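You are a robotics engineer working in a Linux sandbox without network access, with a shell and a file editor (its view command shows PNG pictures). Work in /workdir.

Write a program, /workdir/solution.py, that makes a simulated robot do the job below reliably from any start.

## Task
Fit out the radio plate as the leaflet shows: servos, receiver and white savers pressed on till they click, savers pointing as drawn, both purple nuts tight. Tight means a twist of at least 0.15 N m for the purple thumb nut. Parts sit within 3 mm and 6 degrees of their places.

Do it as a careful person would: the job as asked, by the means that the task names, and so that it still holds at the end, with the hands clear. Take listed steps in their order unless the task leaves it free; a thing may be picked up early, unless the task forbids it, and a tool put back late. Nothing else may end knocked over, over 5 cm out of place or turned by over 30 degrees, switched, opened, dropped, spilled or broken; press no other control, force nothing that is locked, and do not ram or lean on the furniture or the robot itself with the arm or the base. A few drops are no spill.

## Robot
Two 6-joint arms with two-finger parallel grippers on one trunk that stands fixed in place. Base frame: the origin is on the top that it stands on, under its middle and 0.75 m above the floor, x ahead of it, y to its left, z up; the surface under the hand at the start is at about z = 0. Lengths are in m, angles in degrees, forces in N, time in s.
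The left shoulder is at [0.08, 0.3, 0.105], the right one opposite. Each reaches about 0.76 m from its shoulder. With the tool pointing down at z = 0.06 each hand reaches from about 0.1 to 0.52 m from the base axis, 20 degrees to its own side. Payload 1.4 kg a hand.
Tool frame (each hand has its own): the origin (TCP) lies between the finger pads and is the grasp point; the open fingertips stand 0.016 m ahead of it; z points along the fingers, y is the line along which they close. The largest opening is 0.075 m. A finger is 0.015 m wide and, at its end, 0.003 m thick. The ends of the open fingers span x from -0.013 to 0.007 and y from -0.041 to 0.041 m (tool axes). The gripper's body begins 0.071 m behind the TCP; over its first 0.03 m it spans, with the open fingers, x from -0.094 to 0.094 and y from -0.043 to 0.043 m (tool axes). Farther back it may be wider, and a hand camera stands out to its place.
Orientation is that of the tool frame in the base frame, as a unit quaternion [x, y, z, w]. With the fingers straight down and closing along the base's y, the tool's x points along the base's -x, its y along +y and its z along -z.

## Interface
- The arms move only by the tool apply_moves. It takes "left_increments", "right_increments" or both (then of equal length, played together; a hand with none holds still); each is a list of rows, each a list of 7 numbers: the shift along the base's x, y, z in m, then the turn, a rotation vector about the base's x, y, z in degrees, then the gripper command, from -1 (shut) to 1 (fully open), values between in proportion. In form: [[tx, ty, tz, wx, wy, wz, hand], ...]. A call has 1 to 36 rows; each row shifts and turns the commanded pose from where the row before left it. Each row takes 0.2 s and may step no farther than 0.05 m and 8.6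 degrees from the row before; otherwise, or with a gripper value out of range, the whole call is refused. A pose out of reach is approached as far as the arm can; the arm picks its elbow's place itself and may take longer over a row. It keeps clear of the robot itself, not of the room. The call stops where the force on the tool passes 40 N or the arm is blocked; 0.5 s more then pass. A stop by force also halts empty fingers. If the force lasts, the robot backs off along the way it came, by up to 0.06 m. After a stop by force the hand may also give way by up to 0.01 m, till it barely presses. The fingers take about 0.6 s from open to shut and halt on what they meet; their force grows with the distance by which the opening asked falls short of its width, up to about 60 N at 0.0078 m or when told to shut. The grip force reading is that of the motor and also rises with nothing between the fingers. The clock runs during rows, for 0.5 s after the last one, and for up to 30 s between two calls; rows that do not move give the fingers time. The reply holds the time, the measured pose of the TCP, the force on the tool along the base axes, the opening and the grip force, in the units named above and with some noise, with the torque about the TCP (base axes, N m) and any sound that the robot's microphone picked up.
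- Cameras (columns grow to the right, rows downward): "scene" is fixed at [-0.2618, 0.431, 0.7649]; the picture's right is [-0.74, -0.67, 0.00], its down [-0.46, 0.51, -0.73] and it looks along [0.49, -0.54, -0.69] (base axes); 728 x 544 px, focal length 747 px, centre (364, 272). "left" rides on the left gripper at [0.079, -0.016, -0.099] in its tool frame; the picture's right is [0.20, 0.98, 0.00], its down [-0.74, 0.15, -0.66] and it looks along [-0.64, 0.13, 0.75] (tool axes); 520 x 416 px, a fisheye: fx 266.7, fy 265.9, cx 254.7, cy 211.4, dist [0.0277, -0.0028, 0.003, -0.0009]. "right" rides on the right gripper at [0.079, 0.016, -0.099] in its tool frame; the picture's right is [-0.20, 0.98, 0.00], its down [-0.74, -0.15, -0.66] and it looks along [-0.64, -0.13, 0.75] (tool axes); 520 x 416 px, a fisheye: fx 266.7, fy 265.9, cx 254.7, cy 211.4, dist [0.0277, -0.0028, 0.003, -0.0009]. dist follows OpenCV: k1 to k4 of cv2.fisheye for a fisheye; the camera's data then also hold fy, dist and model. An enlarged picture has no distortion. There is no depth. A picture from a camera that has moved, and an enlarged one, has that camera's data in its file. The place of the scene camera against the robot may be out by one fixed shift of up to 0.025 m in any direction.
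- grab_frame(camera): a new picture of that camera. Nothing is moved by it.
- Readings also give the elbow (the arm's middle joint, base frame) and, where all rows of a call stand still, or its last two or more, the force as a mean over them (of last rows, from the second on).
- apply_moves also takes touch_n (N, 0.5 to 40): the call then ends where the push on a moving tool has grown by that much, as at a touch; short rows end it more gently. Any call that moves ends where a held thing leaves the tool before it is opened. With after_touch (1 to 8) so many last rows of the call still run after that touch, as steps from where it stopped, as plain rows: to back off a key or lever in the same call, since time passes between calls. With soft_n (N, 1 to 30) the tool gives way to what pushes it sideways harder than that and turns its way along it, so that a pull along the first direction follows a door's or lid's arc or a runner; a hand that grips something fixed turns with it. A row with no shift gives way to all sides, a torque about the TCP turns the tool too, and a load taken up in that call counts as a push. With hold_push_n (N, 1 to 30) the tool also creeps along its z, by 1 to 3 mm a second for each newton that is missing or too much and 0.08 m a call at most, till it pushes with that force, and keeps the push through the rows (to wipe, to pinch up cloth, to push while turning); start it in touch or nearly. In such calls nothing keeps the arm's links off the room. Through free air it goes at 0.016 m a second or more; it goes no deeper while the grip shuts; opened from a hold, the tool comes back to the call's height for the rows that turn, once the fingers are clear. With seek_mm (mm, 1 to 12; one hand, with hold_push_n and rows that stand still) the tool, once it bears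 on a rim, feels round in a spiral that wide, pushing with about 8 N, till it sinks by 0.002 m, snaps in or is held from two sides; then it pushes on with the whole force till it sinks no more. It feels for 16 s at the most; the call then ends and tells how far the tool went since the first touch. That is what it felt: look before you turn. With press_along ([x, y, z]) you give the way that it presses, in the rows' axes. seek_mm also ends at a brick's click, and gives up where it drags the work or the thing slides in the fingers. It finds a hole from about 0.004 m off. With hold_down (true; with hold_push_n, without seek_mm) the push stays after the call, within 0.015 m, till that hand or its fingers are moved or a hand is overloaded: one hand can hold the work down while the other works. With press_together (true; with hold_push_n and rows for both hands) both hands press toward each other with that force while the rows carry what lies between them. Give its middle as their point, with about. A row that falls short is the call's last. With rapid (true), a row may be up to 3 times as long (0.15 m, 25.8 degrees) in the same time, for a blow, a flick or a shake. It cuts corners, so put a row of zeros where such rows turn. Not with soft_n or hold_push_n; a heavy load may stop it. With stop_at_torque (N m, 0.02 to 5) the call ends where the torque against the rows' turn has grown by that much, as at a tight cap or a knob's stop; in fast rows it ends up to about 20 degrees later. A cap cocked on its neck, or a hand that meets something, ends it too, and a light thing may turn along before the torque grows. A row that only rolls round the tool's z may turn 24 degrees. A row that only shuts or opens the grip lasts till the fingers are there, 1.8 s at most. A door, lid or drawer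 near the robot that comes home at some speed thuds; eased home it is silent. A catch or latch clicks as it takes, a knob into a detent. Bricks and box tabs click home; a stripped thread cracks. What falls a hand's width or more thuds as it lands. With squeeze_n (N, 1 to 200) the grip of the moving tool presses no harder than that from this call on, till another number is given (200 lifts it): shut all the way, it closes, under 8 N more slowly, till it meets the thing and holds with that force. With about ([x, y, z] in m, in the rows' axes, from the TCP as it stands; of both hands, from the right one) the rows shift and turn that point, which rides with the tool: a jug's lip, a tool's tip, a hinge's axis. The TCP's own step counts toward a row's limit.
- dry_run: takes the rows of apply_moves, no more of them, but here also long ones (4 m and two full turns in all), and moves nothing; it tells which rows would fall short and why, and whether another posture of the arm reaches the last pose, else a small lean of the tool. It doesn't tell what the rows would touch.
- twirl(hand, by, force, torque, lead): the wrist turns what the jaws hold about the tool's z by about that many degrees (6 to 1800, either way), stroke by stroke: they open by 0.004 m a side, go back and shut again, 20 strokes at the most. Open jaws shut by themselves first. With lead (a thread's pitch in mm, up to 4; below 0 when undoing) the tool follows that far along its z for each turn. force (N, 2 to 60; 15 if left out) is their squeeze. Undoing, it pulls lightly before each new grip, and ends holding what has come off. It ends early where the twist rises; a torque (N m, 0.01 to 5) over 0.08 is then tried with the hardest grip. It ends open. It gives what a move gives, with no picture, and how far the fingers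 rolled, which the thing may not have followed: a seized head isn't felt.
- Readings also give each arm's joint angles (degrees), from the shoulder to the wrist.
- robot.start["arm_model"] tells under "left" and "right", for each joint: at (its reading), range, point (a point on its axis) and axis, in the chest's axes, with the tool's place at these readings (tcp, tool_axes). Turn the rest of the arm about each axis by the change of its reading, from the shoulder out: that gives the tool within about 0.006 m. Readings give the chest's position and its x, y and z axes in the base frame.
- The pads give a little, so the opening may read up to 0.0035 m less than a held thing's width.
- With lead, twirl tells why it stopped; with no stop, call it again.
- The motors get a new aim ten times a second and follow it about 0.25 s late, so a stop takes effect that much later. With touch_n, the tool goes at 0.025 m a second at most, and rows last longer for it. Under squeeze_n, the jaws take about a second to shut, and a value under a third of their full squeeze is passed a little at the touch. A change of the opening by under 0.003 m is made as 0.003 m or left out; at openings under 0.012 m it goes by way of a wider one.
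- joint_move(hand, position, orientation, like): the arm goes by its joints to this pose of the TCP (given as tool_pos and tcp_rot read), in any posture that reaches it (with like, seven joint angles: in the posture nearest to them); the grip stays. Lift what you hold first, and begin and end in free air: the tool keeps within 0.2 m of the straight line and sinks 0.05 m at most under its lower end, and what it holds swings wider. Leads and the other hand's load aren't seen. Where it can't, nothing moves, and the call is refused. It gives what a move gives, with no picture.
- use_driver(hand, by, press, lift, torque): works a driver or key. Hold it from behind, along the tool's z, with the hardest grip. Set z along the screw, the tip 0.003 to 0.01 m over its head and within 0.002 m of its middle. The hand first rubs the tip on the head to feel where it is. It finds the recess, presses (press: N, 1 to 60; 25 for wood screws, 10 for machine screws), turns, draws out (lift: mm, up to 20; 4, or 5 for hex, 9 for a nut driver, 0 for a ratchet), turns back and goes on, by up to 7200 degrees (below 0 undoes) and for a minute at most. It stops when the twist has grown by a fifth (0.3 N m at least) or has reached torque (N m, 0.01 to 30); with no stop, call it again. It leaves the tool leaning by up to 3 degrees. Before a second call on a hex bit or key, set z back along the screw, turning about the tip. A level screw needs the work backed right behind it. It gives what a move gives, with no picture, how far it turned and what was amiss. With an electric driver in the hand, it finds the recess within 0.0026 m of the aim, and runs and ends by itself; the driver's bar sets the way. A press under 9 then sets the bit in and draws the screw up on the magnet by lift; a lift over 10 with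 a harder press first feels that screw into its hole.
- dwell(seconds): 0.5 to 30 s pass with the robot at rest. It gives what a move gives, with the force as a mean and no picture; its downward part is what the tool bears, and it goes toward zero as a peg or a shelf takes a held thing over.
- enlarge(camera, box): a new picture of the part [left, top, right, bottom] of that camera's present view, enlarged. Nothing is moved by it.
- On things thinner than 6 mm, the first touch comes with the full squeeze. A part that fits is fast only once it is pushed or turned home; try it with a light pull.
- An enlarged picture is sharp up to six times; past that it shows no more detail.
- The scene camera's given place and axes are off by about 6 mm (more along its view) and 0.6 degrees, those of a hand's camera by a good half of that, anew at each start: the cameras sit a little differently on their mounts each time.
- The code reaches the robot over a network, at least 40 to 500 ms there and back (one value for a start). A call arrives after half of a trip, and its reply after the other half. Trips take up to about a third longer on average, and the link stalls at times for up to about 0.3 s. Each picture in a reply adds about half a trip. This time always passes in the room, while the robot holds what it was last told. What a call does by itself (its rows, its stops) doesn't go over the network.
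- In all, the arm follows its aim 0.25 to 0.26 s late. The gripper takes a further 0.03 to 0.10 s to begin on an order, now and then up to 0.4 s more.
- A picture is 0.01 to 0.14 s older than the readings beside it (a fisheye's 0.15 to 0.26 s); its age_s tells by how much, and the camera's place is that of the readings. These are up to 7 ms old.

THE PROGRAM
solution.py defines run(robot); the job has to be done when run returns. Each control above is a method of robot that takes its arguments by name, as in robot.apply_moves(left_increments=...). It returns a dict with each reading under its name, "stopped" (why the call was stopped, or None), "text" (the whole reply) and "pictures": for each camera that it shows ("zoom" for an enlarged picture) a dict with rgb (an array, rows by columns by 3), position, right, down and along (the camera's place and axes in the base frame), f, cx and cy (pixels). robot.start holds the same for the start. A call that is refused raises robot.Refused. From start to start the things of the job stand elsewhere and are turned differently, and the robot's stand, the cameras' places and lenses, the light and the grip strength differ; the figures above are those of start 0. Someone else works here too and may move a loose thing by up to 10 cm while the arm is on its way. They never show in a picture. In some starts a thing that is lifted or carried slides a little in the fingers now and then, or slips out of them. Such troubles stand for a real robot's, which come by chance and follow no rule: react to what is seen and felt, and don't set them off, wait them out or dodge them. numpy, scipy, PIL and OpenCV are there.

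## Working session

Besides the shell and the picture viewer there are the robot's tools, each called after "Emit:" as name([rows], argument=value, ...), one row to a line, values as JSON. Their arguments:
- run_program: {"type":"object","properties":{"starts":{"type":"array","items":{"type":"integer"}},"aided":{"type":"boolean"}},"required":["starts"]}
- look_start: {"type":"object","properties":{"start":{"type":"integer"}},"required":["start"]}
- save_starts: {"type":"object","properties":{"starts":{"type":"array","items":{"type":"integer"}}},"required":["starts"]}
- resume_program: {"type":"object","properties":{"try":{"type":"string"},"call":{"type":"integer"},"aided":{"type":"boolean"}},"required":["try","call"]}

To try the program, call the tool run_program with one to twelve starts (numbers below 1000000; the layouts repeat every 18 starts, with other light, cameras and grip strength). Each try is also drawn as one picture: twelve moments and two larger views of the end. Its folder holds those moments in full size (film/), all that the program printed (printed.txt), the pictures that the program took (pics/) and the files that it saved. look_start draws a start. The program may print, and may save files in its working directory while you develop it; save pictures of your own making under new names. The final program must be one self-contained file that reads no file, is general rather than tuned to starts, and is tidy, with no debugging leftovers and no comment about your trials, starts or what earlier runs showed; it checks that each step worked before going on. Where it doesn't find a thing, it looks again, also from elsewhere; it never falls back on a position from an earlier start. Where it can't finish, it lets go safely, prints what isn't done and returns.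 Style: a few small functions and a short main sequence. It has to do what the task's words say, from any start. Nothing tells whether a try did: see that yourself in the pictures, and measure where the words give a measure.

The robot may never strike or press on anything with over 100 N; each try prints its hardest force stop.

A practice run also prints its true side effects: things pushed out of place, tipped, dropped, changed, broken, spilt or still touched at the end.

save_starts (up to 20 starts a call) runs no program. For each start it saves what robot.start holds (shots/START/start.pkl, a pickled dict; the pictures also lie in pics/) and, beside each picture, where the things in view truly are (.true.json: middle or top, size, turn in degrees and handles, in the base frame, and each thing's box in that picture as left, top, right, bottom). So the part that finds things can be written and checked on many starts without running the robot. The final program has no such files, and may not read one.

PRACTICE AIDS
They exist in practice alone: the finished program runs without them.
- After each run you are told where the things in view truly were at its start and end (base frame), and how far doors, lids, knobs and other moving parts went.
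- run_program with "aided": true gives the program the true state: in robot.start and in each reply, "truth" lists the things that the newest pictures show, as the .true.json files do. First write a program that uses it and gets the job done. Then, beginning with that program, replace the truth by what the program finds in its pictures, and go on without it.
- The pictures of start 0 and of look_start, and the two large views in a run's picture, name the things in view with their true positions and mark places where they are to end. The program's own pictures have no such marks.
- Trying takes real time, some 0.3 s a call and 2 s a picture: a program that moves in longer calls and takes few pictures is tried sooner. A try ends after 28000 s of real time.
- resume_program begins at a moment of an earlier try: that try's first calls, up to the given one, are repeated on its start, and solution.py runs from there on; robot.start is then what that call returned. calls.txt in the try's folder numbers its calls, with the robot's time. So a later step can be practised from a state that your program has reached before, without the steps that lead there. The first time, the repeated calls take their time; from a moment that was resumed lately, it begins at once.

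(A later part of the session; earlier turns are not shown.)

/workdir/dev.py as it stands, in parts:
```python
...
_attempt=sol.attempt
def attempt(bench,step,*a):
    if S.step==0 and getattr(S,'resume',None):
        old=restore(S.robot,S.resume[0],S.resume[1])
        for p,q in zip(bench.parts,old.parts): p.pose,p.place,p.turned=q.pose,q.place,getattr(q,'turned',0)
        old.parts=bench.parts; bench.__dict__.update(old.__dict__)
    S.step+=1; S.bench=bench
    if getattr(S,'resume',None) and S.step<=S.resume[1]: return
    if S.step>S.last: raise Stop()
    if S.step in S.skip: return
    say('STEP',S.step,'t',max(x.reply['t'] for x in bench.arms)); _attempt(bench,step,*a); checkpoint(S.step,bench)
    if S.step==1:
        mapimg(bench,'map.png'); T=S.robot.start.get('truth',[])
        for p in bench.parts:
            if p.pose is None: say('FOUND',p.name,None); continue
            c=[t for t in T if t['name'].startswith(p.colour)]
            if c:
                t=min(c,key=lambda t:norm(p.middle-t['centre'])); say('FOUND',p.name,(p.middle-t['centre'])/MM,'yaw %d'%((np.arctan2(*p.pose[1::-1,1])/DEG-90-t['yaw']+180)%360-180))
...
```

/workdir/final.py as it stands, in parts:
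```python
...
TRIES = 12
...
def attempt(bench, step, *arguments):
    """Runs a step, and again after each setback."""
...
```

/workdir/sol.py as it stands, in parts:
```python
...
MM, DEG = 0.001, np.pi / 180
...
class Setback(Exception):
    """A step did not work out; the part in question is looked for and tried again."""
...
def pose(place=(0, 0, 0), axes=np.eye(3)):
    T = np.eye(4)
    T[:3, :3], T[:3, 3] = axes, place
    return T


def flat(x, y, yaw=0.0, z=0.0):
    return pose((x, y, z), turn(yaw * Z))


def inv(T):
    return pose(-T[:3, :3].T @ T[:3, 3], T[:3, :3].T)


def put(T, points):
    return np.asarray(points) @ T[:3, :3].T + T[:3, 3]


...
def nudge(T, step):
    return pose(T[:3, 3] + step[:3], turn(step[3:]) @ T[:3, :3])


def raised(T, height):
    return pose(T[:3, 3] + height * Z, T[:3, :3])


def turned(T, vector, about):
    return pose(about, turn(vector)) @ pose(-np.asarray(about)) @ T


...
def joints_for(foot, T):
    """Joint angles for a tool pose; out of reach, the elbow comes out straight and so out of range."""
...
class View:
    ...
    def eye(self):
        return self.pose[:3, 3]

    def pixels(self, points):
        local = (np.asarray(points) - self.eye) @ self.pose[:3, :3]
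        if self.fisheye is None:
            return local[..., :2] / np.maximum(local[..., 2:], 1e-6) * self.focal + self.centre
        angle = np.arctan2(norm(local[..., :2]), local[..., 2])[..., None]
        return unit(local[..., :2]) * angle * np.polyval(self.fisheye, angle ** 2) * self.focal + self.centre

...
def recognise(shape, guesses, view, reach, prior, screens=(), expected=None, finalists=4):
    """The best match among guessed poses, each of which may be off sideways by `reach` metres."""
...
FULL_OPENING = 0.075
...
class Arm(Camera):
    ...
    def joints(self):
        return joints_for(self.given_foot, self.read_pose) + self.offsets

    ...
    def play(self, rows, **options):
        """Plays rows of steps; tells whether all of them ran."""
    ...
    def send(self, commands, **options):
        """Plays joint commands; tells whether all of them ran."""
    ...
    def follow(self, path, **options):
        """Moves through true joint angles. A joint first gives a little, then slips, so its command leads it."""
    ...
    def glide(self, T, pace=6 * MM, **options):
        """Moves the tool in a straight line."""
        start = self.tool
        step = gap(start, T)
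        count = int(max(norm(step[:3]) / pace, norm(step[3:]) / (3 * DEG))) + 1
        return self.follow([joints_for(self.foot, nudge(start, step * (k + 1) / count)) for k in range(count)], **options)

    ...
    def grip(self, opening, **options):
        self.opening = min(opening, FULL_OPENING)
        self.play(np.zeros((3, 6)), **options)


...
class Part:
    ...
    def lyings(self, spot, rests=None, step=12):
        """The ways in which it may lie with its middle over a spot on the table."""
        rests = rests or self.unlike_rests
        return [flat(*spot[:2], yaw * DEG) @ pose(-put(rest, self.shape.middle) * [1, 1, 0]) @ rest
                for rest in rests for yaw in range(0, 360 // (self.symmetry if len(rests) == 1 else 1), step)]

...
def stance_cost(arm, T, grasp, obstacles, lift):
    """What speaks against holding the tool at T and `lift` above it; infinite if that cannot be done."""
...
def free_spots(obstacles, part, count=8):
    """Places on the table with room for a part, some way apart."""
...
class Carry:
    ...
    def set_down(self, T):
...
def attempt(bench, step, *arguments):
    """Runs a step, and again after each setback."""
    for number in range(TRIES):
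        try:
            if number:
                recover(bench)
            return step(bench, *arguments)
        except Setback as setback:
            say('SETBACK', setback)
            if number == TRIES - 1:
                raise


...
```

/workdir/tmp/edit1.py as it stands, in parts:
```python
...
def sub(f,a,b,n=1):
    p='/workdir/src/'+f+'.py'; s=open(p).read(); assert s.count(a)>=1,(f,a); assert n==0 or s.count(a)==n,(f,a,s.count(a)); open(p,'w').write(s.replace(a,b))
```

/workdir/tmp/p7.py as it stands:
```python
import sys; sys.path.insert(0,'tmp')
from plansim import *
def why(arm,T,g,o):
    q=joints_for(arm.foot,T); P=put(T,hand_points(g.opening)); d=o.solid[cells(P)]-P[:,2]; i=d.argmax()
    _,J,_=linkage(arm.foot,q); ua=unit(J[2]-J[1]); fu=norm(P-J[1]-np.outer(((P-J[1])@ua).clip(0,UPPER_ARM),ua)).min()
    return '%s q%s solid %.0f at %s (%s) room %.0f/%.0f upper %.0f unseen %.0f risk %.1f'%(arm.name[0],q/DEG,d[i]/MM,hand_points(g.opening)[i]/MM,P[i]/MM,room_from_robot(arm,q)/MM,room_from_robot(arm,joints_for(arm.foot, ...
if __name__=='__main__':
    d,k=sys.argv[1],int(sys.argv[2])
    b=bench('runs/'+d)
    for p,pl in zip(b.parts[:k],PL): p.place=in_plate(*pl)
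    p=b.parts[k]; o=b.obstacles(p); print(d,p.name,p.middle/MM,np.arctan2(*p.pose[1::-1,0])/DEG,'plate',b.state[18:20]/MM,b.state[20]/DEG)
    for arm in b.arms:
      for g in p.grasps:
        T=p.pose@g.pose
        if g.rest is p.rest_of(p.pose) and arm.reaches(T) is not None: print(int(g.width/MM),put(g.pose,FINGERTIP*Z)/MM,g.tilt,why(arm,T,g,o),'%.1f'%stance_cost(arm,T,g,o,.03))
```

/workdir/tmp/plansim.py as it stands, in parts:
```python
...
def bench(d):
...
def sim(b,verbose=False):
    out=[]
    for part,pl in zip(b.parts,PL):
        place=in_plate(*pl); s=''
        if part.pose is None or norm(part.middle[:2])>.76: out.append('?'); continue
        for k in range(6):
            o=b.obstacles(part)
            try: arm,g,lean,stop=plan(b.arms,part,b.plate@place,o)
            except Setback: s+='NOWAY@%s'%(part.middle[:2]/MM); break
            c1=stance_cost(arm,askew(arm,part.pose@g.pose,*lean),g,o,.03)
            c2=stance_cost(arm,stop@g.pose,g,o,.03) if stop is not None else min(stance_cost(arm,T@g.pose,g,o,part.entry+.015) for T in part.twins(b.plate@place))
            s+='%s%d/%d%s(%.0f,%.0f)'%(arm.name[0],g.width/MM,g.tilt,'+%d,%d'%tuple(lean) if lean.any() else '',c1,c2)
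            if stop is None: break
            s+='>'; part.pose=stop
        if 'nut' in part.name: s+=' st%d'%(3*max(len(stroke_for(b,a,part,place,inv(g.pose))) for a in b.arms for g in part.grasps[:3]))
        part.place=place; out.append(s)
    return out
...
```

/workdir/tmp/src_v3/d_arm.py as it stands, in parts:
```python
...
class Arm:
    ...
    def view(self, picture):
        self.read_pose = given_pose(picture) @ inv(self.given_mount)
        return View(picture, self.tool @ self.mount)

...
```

```bash
cd /workdir; awk 'length>120 {print FILENAME": "FNR": "$0}' src/*.py; grep -n "say(" src/*.py; cat tmp/edit1.py; python3 -m pyflakes final.py 2>&1 | head; ./py tmp/p7.py 2>&1 | tail -1; cat tmp/slips.py | head -30
```

```text
src/c_vision.py: 153:         slopes = np.stack([((view.pixels(points + 1e-5 * axis) - pixels) * across).sum(1) / 1e-5 for axis in (X, Y, Z)], 1)
src/c_vision.py: 218:     return (np.abs(np.angle(ratio)) < 14 * DEG) & (np.abs(ratio) > 0.7) & (np.abs(ratio) < 1.45 + (light - 13.5).clip(0) / 2)
src/c_vision.py: 222:     """Places on the table where a patch of the colour and about the shape's size lies amid wood, the likeliest first."""
src/d_arm.py: 135:         return self.follow([joints_for(self.foot, nudge(start, step * (k + 1) / count)) for k in range(count)], **options)
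src/d_arm.py: 145:             if not self.send([q + self.joint_play[way] - back * k for k in (1, 1, 0.8, 0.6, 0.4, 0.3, 0.2, 0.1, 0.05, 0, 0)]):
src/e_room.py: 47:     stops = np.c_[[*joints[1:5], put(T, [0, 0, -0.1]), put(T, [-0.01, 0, -0.02])], [0.045, 0.05, 0.06, 0.06, 0.11, 0.06]]
src/f_parts.py: 192:             stops = [None if end <= cost else places[k] for end, cost, k in zip(endings, by_stop.min(0), by_stop.argmin(0))]
src/g_bench.py: 88:         match = max((recognise(shape, [flat(x, y, yaw * DEG) for yaw in range(0, 360, 10)], view, 0.085, prior, finalists=3)
src/g_bench.py: 131:             guesses = [pose(shift) @ self.plate @ flat(0, 0, yaw * DEG) for shift in shifts for yaw in (0, -4, 4, -8, 8)]
src/g_bench.py: 144:         """Looks at the plate from several sides to learn the arm's offsets; those that would shift the map are then fixed."""
src/g_bench.py: 261:             guesses = [turned(raised(held, z * MM), pitch * DEG * Y, 10 * MM * Z) for z in (-5, 0, 5) for pitch in range(-30, 31, 6)]
src/k_main.py: 20:         carry.set_down(min(places, key=lambda T: stance_cost(carry.arm, T @ inv(carry.held), carry.grasp, obstacles, 0.03)))
src/g_bench.py:191:            say('identify', part.name, spot / MM, '%.2f/%d' % (match.score, match.support))
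src/g_bench.py:248:        say('loose', part.name, '%.2f %.2f' % (match.score, other.score), gap(match.pose, other.pose) / U)
src/g_bench.py:275:        say('placed', off / U, norm(off[:3] - 0.6 * (off[:3] @ ray) * ray) / MM)
src/i_carry.py:127:        say('PLAN', part.name, arm.name, grasp.tilt, slant, None if stop is None else stop[:3, 3] / MM)
src/j_nuts.py:27:            say('twist', k, twist)
src/j_nuts.py:69:    say('NUT', nut.place[1, 3], round(nut.turned / DEG), tight)
src/k_main.py:31:            say('SETBACK', setback)
import re
def sub(f,a,b,n=1):
    p='/workdir/src/'+f+'.py'; s=open(p).read(); assert s.count(a)>=1,(f,a); assert n==0 or s.count(a)==n,(f,a,s.count(a)); open(p,'w').write(s.replace(a,b))
python3.13: No module named pyflakes
IndexError: list index out of range
from sol import *; from harness import load; import sys,pickle,re,glob,os
np.set_printoptions(precision=0,suppress=True,linewidth=220)
for run in sorted(glob.glob('runs/03[1-9]*')+glob.glob('runs/0[4-9]*')):
    if not os.path.exists(run+'/log.pkl'): continue
    L=[e for e in load(run) if not e[1].startswith('note')]
    for i,(n,name,k,r) in enumerate(L):
        if 'left the tool' in r.get('text',''):
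            side='right' if 'right hand' in r['stopped'] or 'right_increments' in k else 'left'
            j=i
            while j>0 and not (L[j][1]=='apply_moves' and L[j][2].get(side+'_increments',[[1]*7])[-1][-1]>-0.99 and side+'_increments' in L[j][2]): j-=1
            g=[e for e in L[j+1:i+1] if e[1]=='apply_moves'][0]
            T0={t['name']+str(t['centre']):t for t in g[3].get('truth',[])}
            later=[e for e in L[i:i+25] if e[3].get('truth')]
            near=min(g[3].get('truth',[{'name':'?','centre':[0,0,0]}]),key=lambda t:norm(np.subtract(t['centre'],g[3][side+'_tool_pos'])))
            ends=[(t['centre'],t['tilt']) for e in later for t in e[3]['truth'] if t['name']==near['name']]
            print(run[5:],n,near['name'],near['centre'],'dt %.1f'%(r['t']-g[3]['t']),'moved',(np.array(r[side+'_tool_pos'])-g[3][side+'_tool_pos'])/MM,'w',g[3][side+'_width'],r[side+'_width'],'->',ends[-2:])
```

```bash
cd /workdir; cat > tmp/e10.py <<'E'
from edit1 import sub
sub('c_vision','''        slopes = np.stack([((view.pixels(points + 1e-5 * axis) - pixels) * across).sum(1) / 1e-5 for axis in (X, Y, Z)], 1)
''','''        slopes = ((view.pixels(points + 1e-5 * np.eye(3)[:, None]) - pixels) * across).sum(2).T / 1e-5
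''')
sub('c_vision','''    return (np.abs(np.angle(ratio)) < 14 * DEG) & (np.abs(ratio) > 0.7) & (np.abs(ratio) < 1.45 + (light - 13.5).clip(0) / 2)
''','''    strongest = 1.45 + (light - 13.5).clip(0) / 2
    return (np.abs(np.angle(ratio)) < 14 * DEG) & (np.abs(ratio) > 0.7) & (np.abs(ratio) < strongest)
''')
sub('c_vision','"""Places on the table where a patch of the colour and about the shape\'s size lies amid wood, the likeliest first."""','"""Places where a patch of the colour and about the shape\'s size lies amid wood, the likeliest first."""')
sub('d_arm','''        return self.follow([joints_for(self.foot, nudge(start, step * (k + 1) / count)) for k in range(count)], **options)
''','''        return self.follow([joints_for(self.foot, nudge(start, step * (k + 1) / count)) for k in range(count)])
''')
sub('d_arm','def glide(self, T, pace=6 * MM, **options):','def glide(self, T, pace=6 * MM):')
sub('d_arm','''            if not self.send([q + self.joint_play[way] - back * k for k in (1, 1, 0.8, 0.6, 0.4, 0.3, 0.2, 0.1, 0.05, 0, 0)]):
''','''            if not self.send([q + self.joint_play[way] - back * share for share in EASING]):
''')
sub('d_arm','''STIFFNESS = np''','''EASING = (1, 1, 0.8, 0.6, 0.4, 0.3, 0.2, 0.1, 0.05, 0, 0)
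STIFFNESS = np''')
sub('d_arm','''    def grip(self, opening, **options):
        self.opening = min(opening, FULL_OPENING)
        self.play(np.zeros((3, 6)), **options)

''','''    def grip(self, opening):
        self.opening = min(opening, FULL_OPENING)
        self.play(np.zeros((3, 6)))
''')
sub('e_room','''    stops = np.c_[[*joints[1:5], put(T, [0, 0, -0.1]), put(T, [-0.01, 0, -0.02])], [0.045, 0.05, 0.06, 0.06, 0.11, 0.06]]
''','''    stops = np.c_[[*joints[1:5], *put(T, [[0, 0, -0.1], [-0.01, 0, -0.02]])], [0.045, 0.05, 0.06, 0.06, 0.11, 0.06]]
''')
sub('f_parts','''            stops = [None if end <= cost else places[k] for end, cost, k in zip(endings, by_stop.min(0), by_stop.argmin(0))]
''','''            stops = [places[k] if better else None for k, better in zip(by_stop.argmin(0), onward < endings)]
''')
sub('g_bench','''        match = max((recognise(shape, [flat(x, y, yaw * DEG) for yaw in range(0, 360, 10)], view, 0.085, prior, finalists=3)
''','''        yaws = np.arange(0, 360, 10) * DEG
        match = max((recognise(shape, [flat(x, y, yaw) for yaw in yaws], view, 0.085, prior, finalists=3)
''')
sub('g_bench','''            guesses = [pose(shift) @ self.plate @ flat(0, 0, yaw * DEG) for shift in shifts for yaw in (0, -4, 4, -8, 8)]
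''','''            guesses = [pose(shift) @ self.plate @ flat(0, 0, yaw * DEG)
                       for shift in shifts for yaw in (0, -4, 4, -8, 8)]
''')
sub('g_bench','"""Looks at the plate from several sides to learn the arm\'s offsets; those that would shift the map are then fixed."""','"""Learns the arm\'s offsets from several views of the plate, and fixes those that would shift the map."""')
sub('g_bench','''            guesses = [turned(raised(held, z * MM), pitch * DEG * Y, 10 * MM * Z) for z in (-5, 0, 5) for pitch in range(-30, 31, 6)]
''','''            guesses = [turned(raised(held, z * MM), pitch * DEG * Y, 10 * MM * Z)
                       for z in (-5, 0, 5) for pitch in range(-30, 31, 6)]
''')
sub('k_main','''        obstacles = bench.obstacles(carry.part)
        places = [T for spot in free_spots(obstacles, carry.part) for T in carry.part.lyings(spot, carry.part.rests)]
        carry.set_down(min(places, key=lambda T: stance_cost(carry.arm, T @ inv(carry.held), carry.grasp, obstacles, 0.03)))
''','''        carry.put_aside()
''')
sub('i_carry','''    def offset(self, place):
''','''    def put_aside(self):
        """Sets the part down on a free spot, in whichever way suits the arm best."""
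        part, obstacles = self.part, self.bench.obstacles(self.part)
        places = [T for spot in free_spots(obstacles, part) for T in part.lyings(spot, part.rests)]
        if not places:
            raise Setback("no room to put it down")
        self.set_down(min(places, key=lambda T: stance_cost(self.arm, T @ inv(self.held), self.grasp, obstacles, 0.03)))

    def offset(self, place):
''')
E
cd tmp && python3 e10.py && cd ..; grep -n "glide(.*=\|grip(.*=" src/*.py; 
cat > build.py <<'E'
import glob,re
s=''.join(open(f).read().rstrip()+'\n\n\n' for f in sorted(glob.glob('/workdir/src/*.py'))).rstrip()+'\n'
open('/workdir/sol.py','w').write(s)
open('/workdir/final.py','w').write(re.sub(r'(?m)^ *say\(.*\n','',s).replace('except Setback as setback:','except Setback:'))
E
python3 build.py; awk 'length>120' final.py; ./py tmp/slips.py | cut -c1-230
```

```text
src/d_arm.py:131:    def glide(self, T, pace=6 * MM):
034_start54 124 red servo [0.244, 0.058, 0.022] dt 5.8 moved [-42. -69.  73.] w 0.019 0.0 -> [([0.242, 0.056, 0.01], 90), ([0.242, 0.056, 0.01], 90)]
037_start73 230 orange battery pack [0.304, -0.206, 0.015] dt 2.3 moved [ 1.  0. 32.] w 0.0283 0.0 -> [([0.128, -0.011, 0.105], 89), ([0.126, 0.021, 0.077], 89)]
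037_start80 431 orange battery pack [0.357, -0.12, 0.058] dt 2.8 moved [-0. -1. 28.] w 0.0283 0.0 -> [([0.357, -0.119, 0.058], 0), ([0.357, -0.119, 0.058], 0)]
037_start82 285 orange battery pack [0.186, -0.293, 0.015] dt 5.5 moved [54.  6. 75.] w 0.0283 0.0 -> [([0.27, -0.149, 0.111], 90), ([0.27, -0.149, 0.111], 90)]
037_start87 178 red servo [0.228, -0.185, 0.01] dt 6.2 moved [-34. -14.  65.] w 0.053 0.0 -> [([0.357, 0.082, 0.011], 91), ([0.357, 0.081, 0.01], 90)]
038_start73 146 red servo [0.187, -0.216, 0.01] dt 2.2 moved [ 2. -0. 29.] w 0.0528 0.0 -> [([0.318, 0.149, 0.022], 0), ([0.318, 0.149, 0.022], 0)]Traceback (most recent call last):
  File "/workdir/tmp/slips.py", line 11, in <module>
    g=[e for e in L[j+1:i+1] if e[1]=='apply_moves'][0]
      ~~~~~~~~~~~~~~~~~~~~~~~~~~~~~~~~~~~~~~~~~~~~~~^^^
IndexError: list index out of range
```

```bash
cd /workdir; cat src/k_main.py; cat > tmp/e11.py <<'E'
from edit1 import sub
sub('k_main','''def attempt(bench, step, *arguments):''','''def attempt(bench, name, step, *arguments):''')
sub('k_main','''            if number == TRIES - 1:
                raise
''','''            print(f"Setback with {name}: {setback}.")
    raise Setback("too many setbacks")
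''')
sub('k_main','attempt(bench, *steps[0][1:])','attempt(bench, *steps[0])')
E
cd tmp; python3 e11.py; cd ..; sed -i "s/.replace('except Setback as setback:','except Setback:')//" build.py; sed -i 's/^def attempt(bench,step,\*a):/def attempt(bench,name,step,*a):/; s/_attempt(bench,step,\*a)/_attempt(bench,name,step,*a)/' dev.py; python3 build.py; tail -55 final.py; cp solution.py tmp/stub.py; cp final.py solution.py; ./py -c "import solution"
```

```text
# ---------------------------------------------------------------- the job

TRIES = 12


def recover(bench):
    """Backs off, looks about and puts down what is still held."""
    for arm in bench.arms:
        if not arm.carry or arm.carry.part.place is not None or arm.width < 4 * MM:
            arm.carry = None
            arm.grip(max(arm.opening, arm.width + 0.012))
        if not arm.parked:
            arm.relax()
            arm.joint_play = JOINT_PLAY.copy()
            arm.glide(raised(arm.tool, 0.03))
    bench.take_stock()
    for carry in [arm.carry for arm in bench.arms if arm.carry]:
        carry.put_aside()


def attempt(bench, step, *arguments):
    """Runs a step, and again after each setback."""
    for number in range(TRIES):
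        try:
            if number:
                recover(bench)
            return step(bench, *arguments)
        except Setback as setback:
            say('SETBACK', setback)
            if number == TRIES - 1:
                raise


def run(robot):
    parts = [servo("blue"), servo("red"), receiver(), battery(), bar(), nut(), nut(), saver(), saver()]
    steering, throttle, radio, pack, clamp, *nuts, first_saver, second_saver = parts
    steps = [("finding the plate and the parts", Bench.get_ready),
             ("the steering servo", fit, steering, in_plate(-74, 0, 16)),
             ("the speed servo", fit, throttle, in_plate(-30, 0, 16)),
             ("the receiver", fit, radio, in_plate(14, 0, 43.5)),
             ("the battery", fit, pack, in_plate(66, 0, 43.5)),
             ("the battery bar", fit, clamp, in_plate(66, 0, 72.5)),
             ("the first nut", start_nut, nuts[0], in_plate(66, 35, 80.5)),
             ("the second nut", start_nut, nuts[1], in_plate(66, -35, 80.5)),
             ("tightening the nuts", tighten, nuts),
             ("the steering saver", fit, first_saver, in_plate(-74, -10, 56)),
             ("the speed saver", fit, second_saver, in_plate(-30, -10, 56))]
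    bench = Bench(robot, parts)
    try:
        while steps:
            attempt(bench, *steps[0][1:])
            steps.pop(0)
        print("The radio plate is fitted out.")
    except (Setback, robot.Refused) as trouble:
        print(f"Not done ({trouble}): {', '.join(name for name, *_ in steps)}.")
        with suppress(Setback, robot.Refused):
            recover(bench)
    for arm in bench.arms:
        with suppress(Setback, robot.Refused):
            bench.park(arm)

def recover(bench):
    """Backs off, looks about and puts down what is still held."""
    for arm in bench.arms:
        if not arm.carry or arm.carry.part.place is not None or arm.width < 4 * MM:
            arm.carry = None
            arm.grip(max(arm.opening, arm.width + 0.012))
        if not arm.parked:
            arm.relax()
            arm.joint_play = JOINT_PLAY.copy()
            arm.glide(raised(arm.tool, 0.03))
    bench.take_stock()
    for carry in [arm.carry for arm in bench.arms if arm.carry]:
        carry.put_aside()


def attempt(bench, name, step, *arguments):
    """Runs a step, and again after each setback."""
    for number in range(TRIES):
        try:
            if number:
                recover(bench)
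            return step(bench, *arguments)
        except Setback as setback:
            print(f"Setback with {name}: {setback}.")
    raise Setback("too many setbacks")


def run(robot):
    parts = [servo("blue"), servo("red"), receiver(), battery(), bar(), nut(), nut(), saver(), saver()]
    steering, throttle, radio, pack, clamp, *nuts, first_saver, second_saver = parts
    steps = [("finding the plate and the parts", Bench.get_ready),
             ("the steering servo", fit, steering, in_plate(-74, 0, 16)),
             ("the speed servo", fit, throttle, in_plate(-30, 0, 16)),
             ("the receiver", fit, radio, in_plate(14, 0, 43.5)),
             ("the battery", fit, pack, in_plate(66, 0, 43.5)),
             ("the battery bar", fit, clamp, in_plate(66, 0, 72.5)),
             ("the first nut", start_nut, nuts[0], in_plate(66, 35, 80.5)),
             ("the second nut", start_nut, nuts[1], in_plate(66, -35, 80.5)),
             ("tightening the nuts", tighten, nuts),
             ("the steering saver", fit, first_saver, in_plate(-74, -10, 56)),
             ("the speed saver", fit, second_saver, in_plate(-30, -10, 56))]
    bench = Bench(robot, parts)
    try:
        while steps:
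            attempt(bench, *steps[0])
            steps.pop(0)
        print("The radio plate is fitted out.")
    except (Setback, robot.Refused) as trouble:
        print(f"Not done ({trouble}): {', '.join(name for name, *_ in steps)}.")
        with suppress(Setback, robot.Refused):
            recover(bench)
    for arm in bench.arms:
        with suppress(Setback, robot.Refused):
            bench.park(arm)
```

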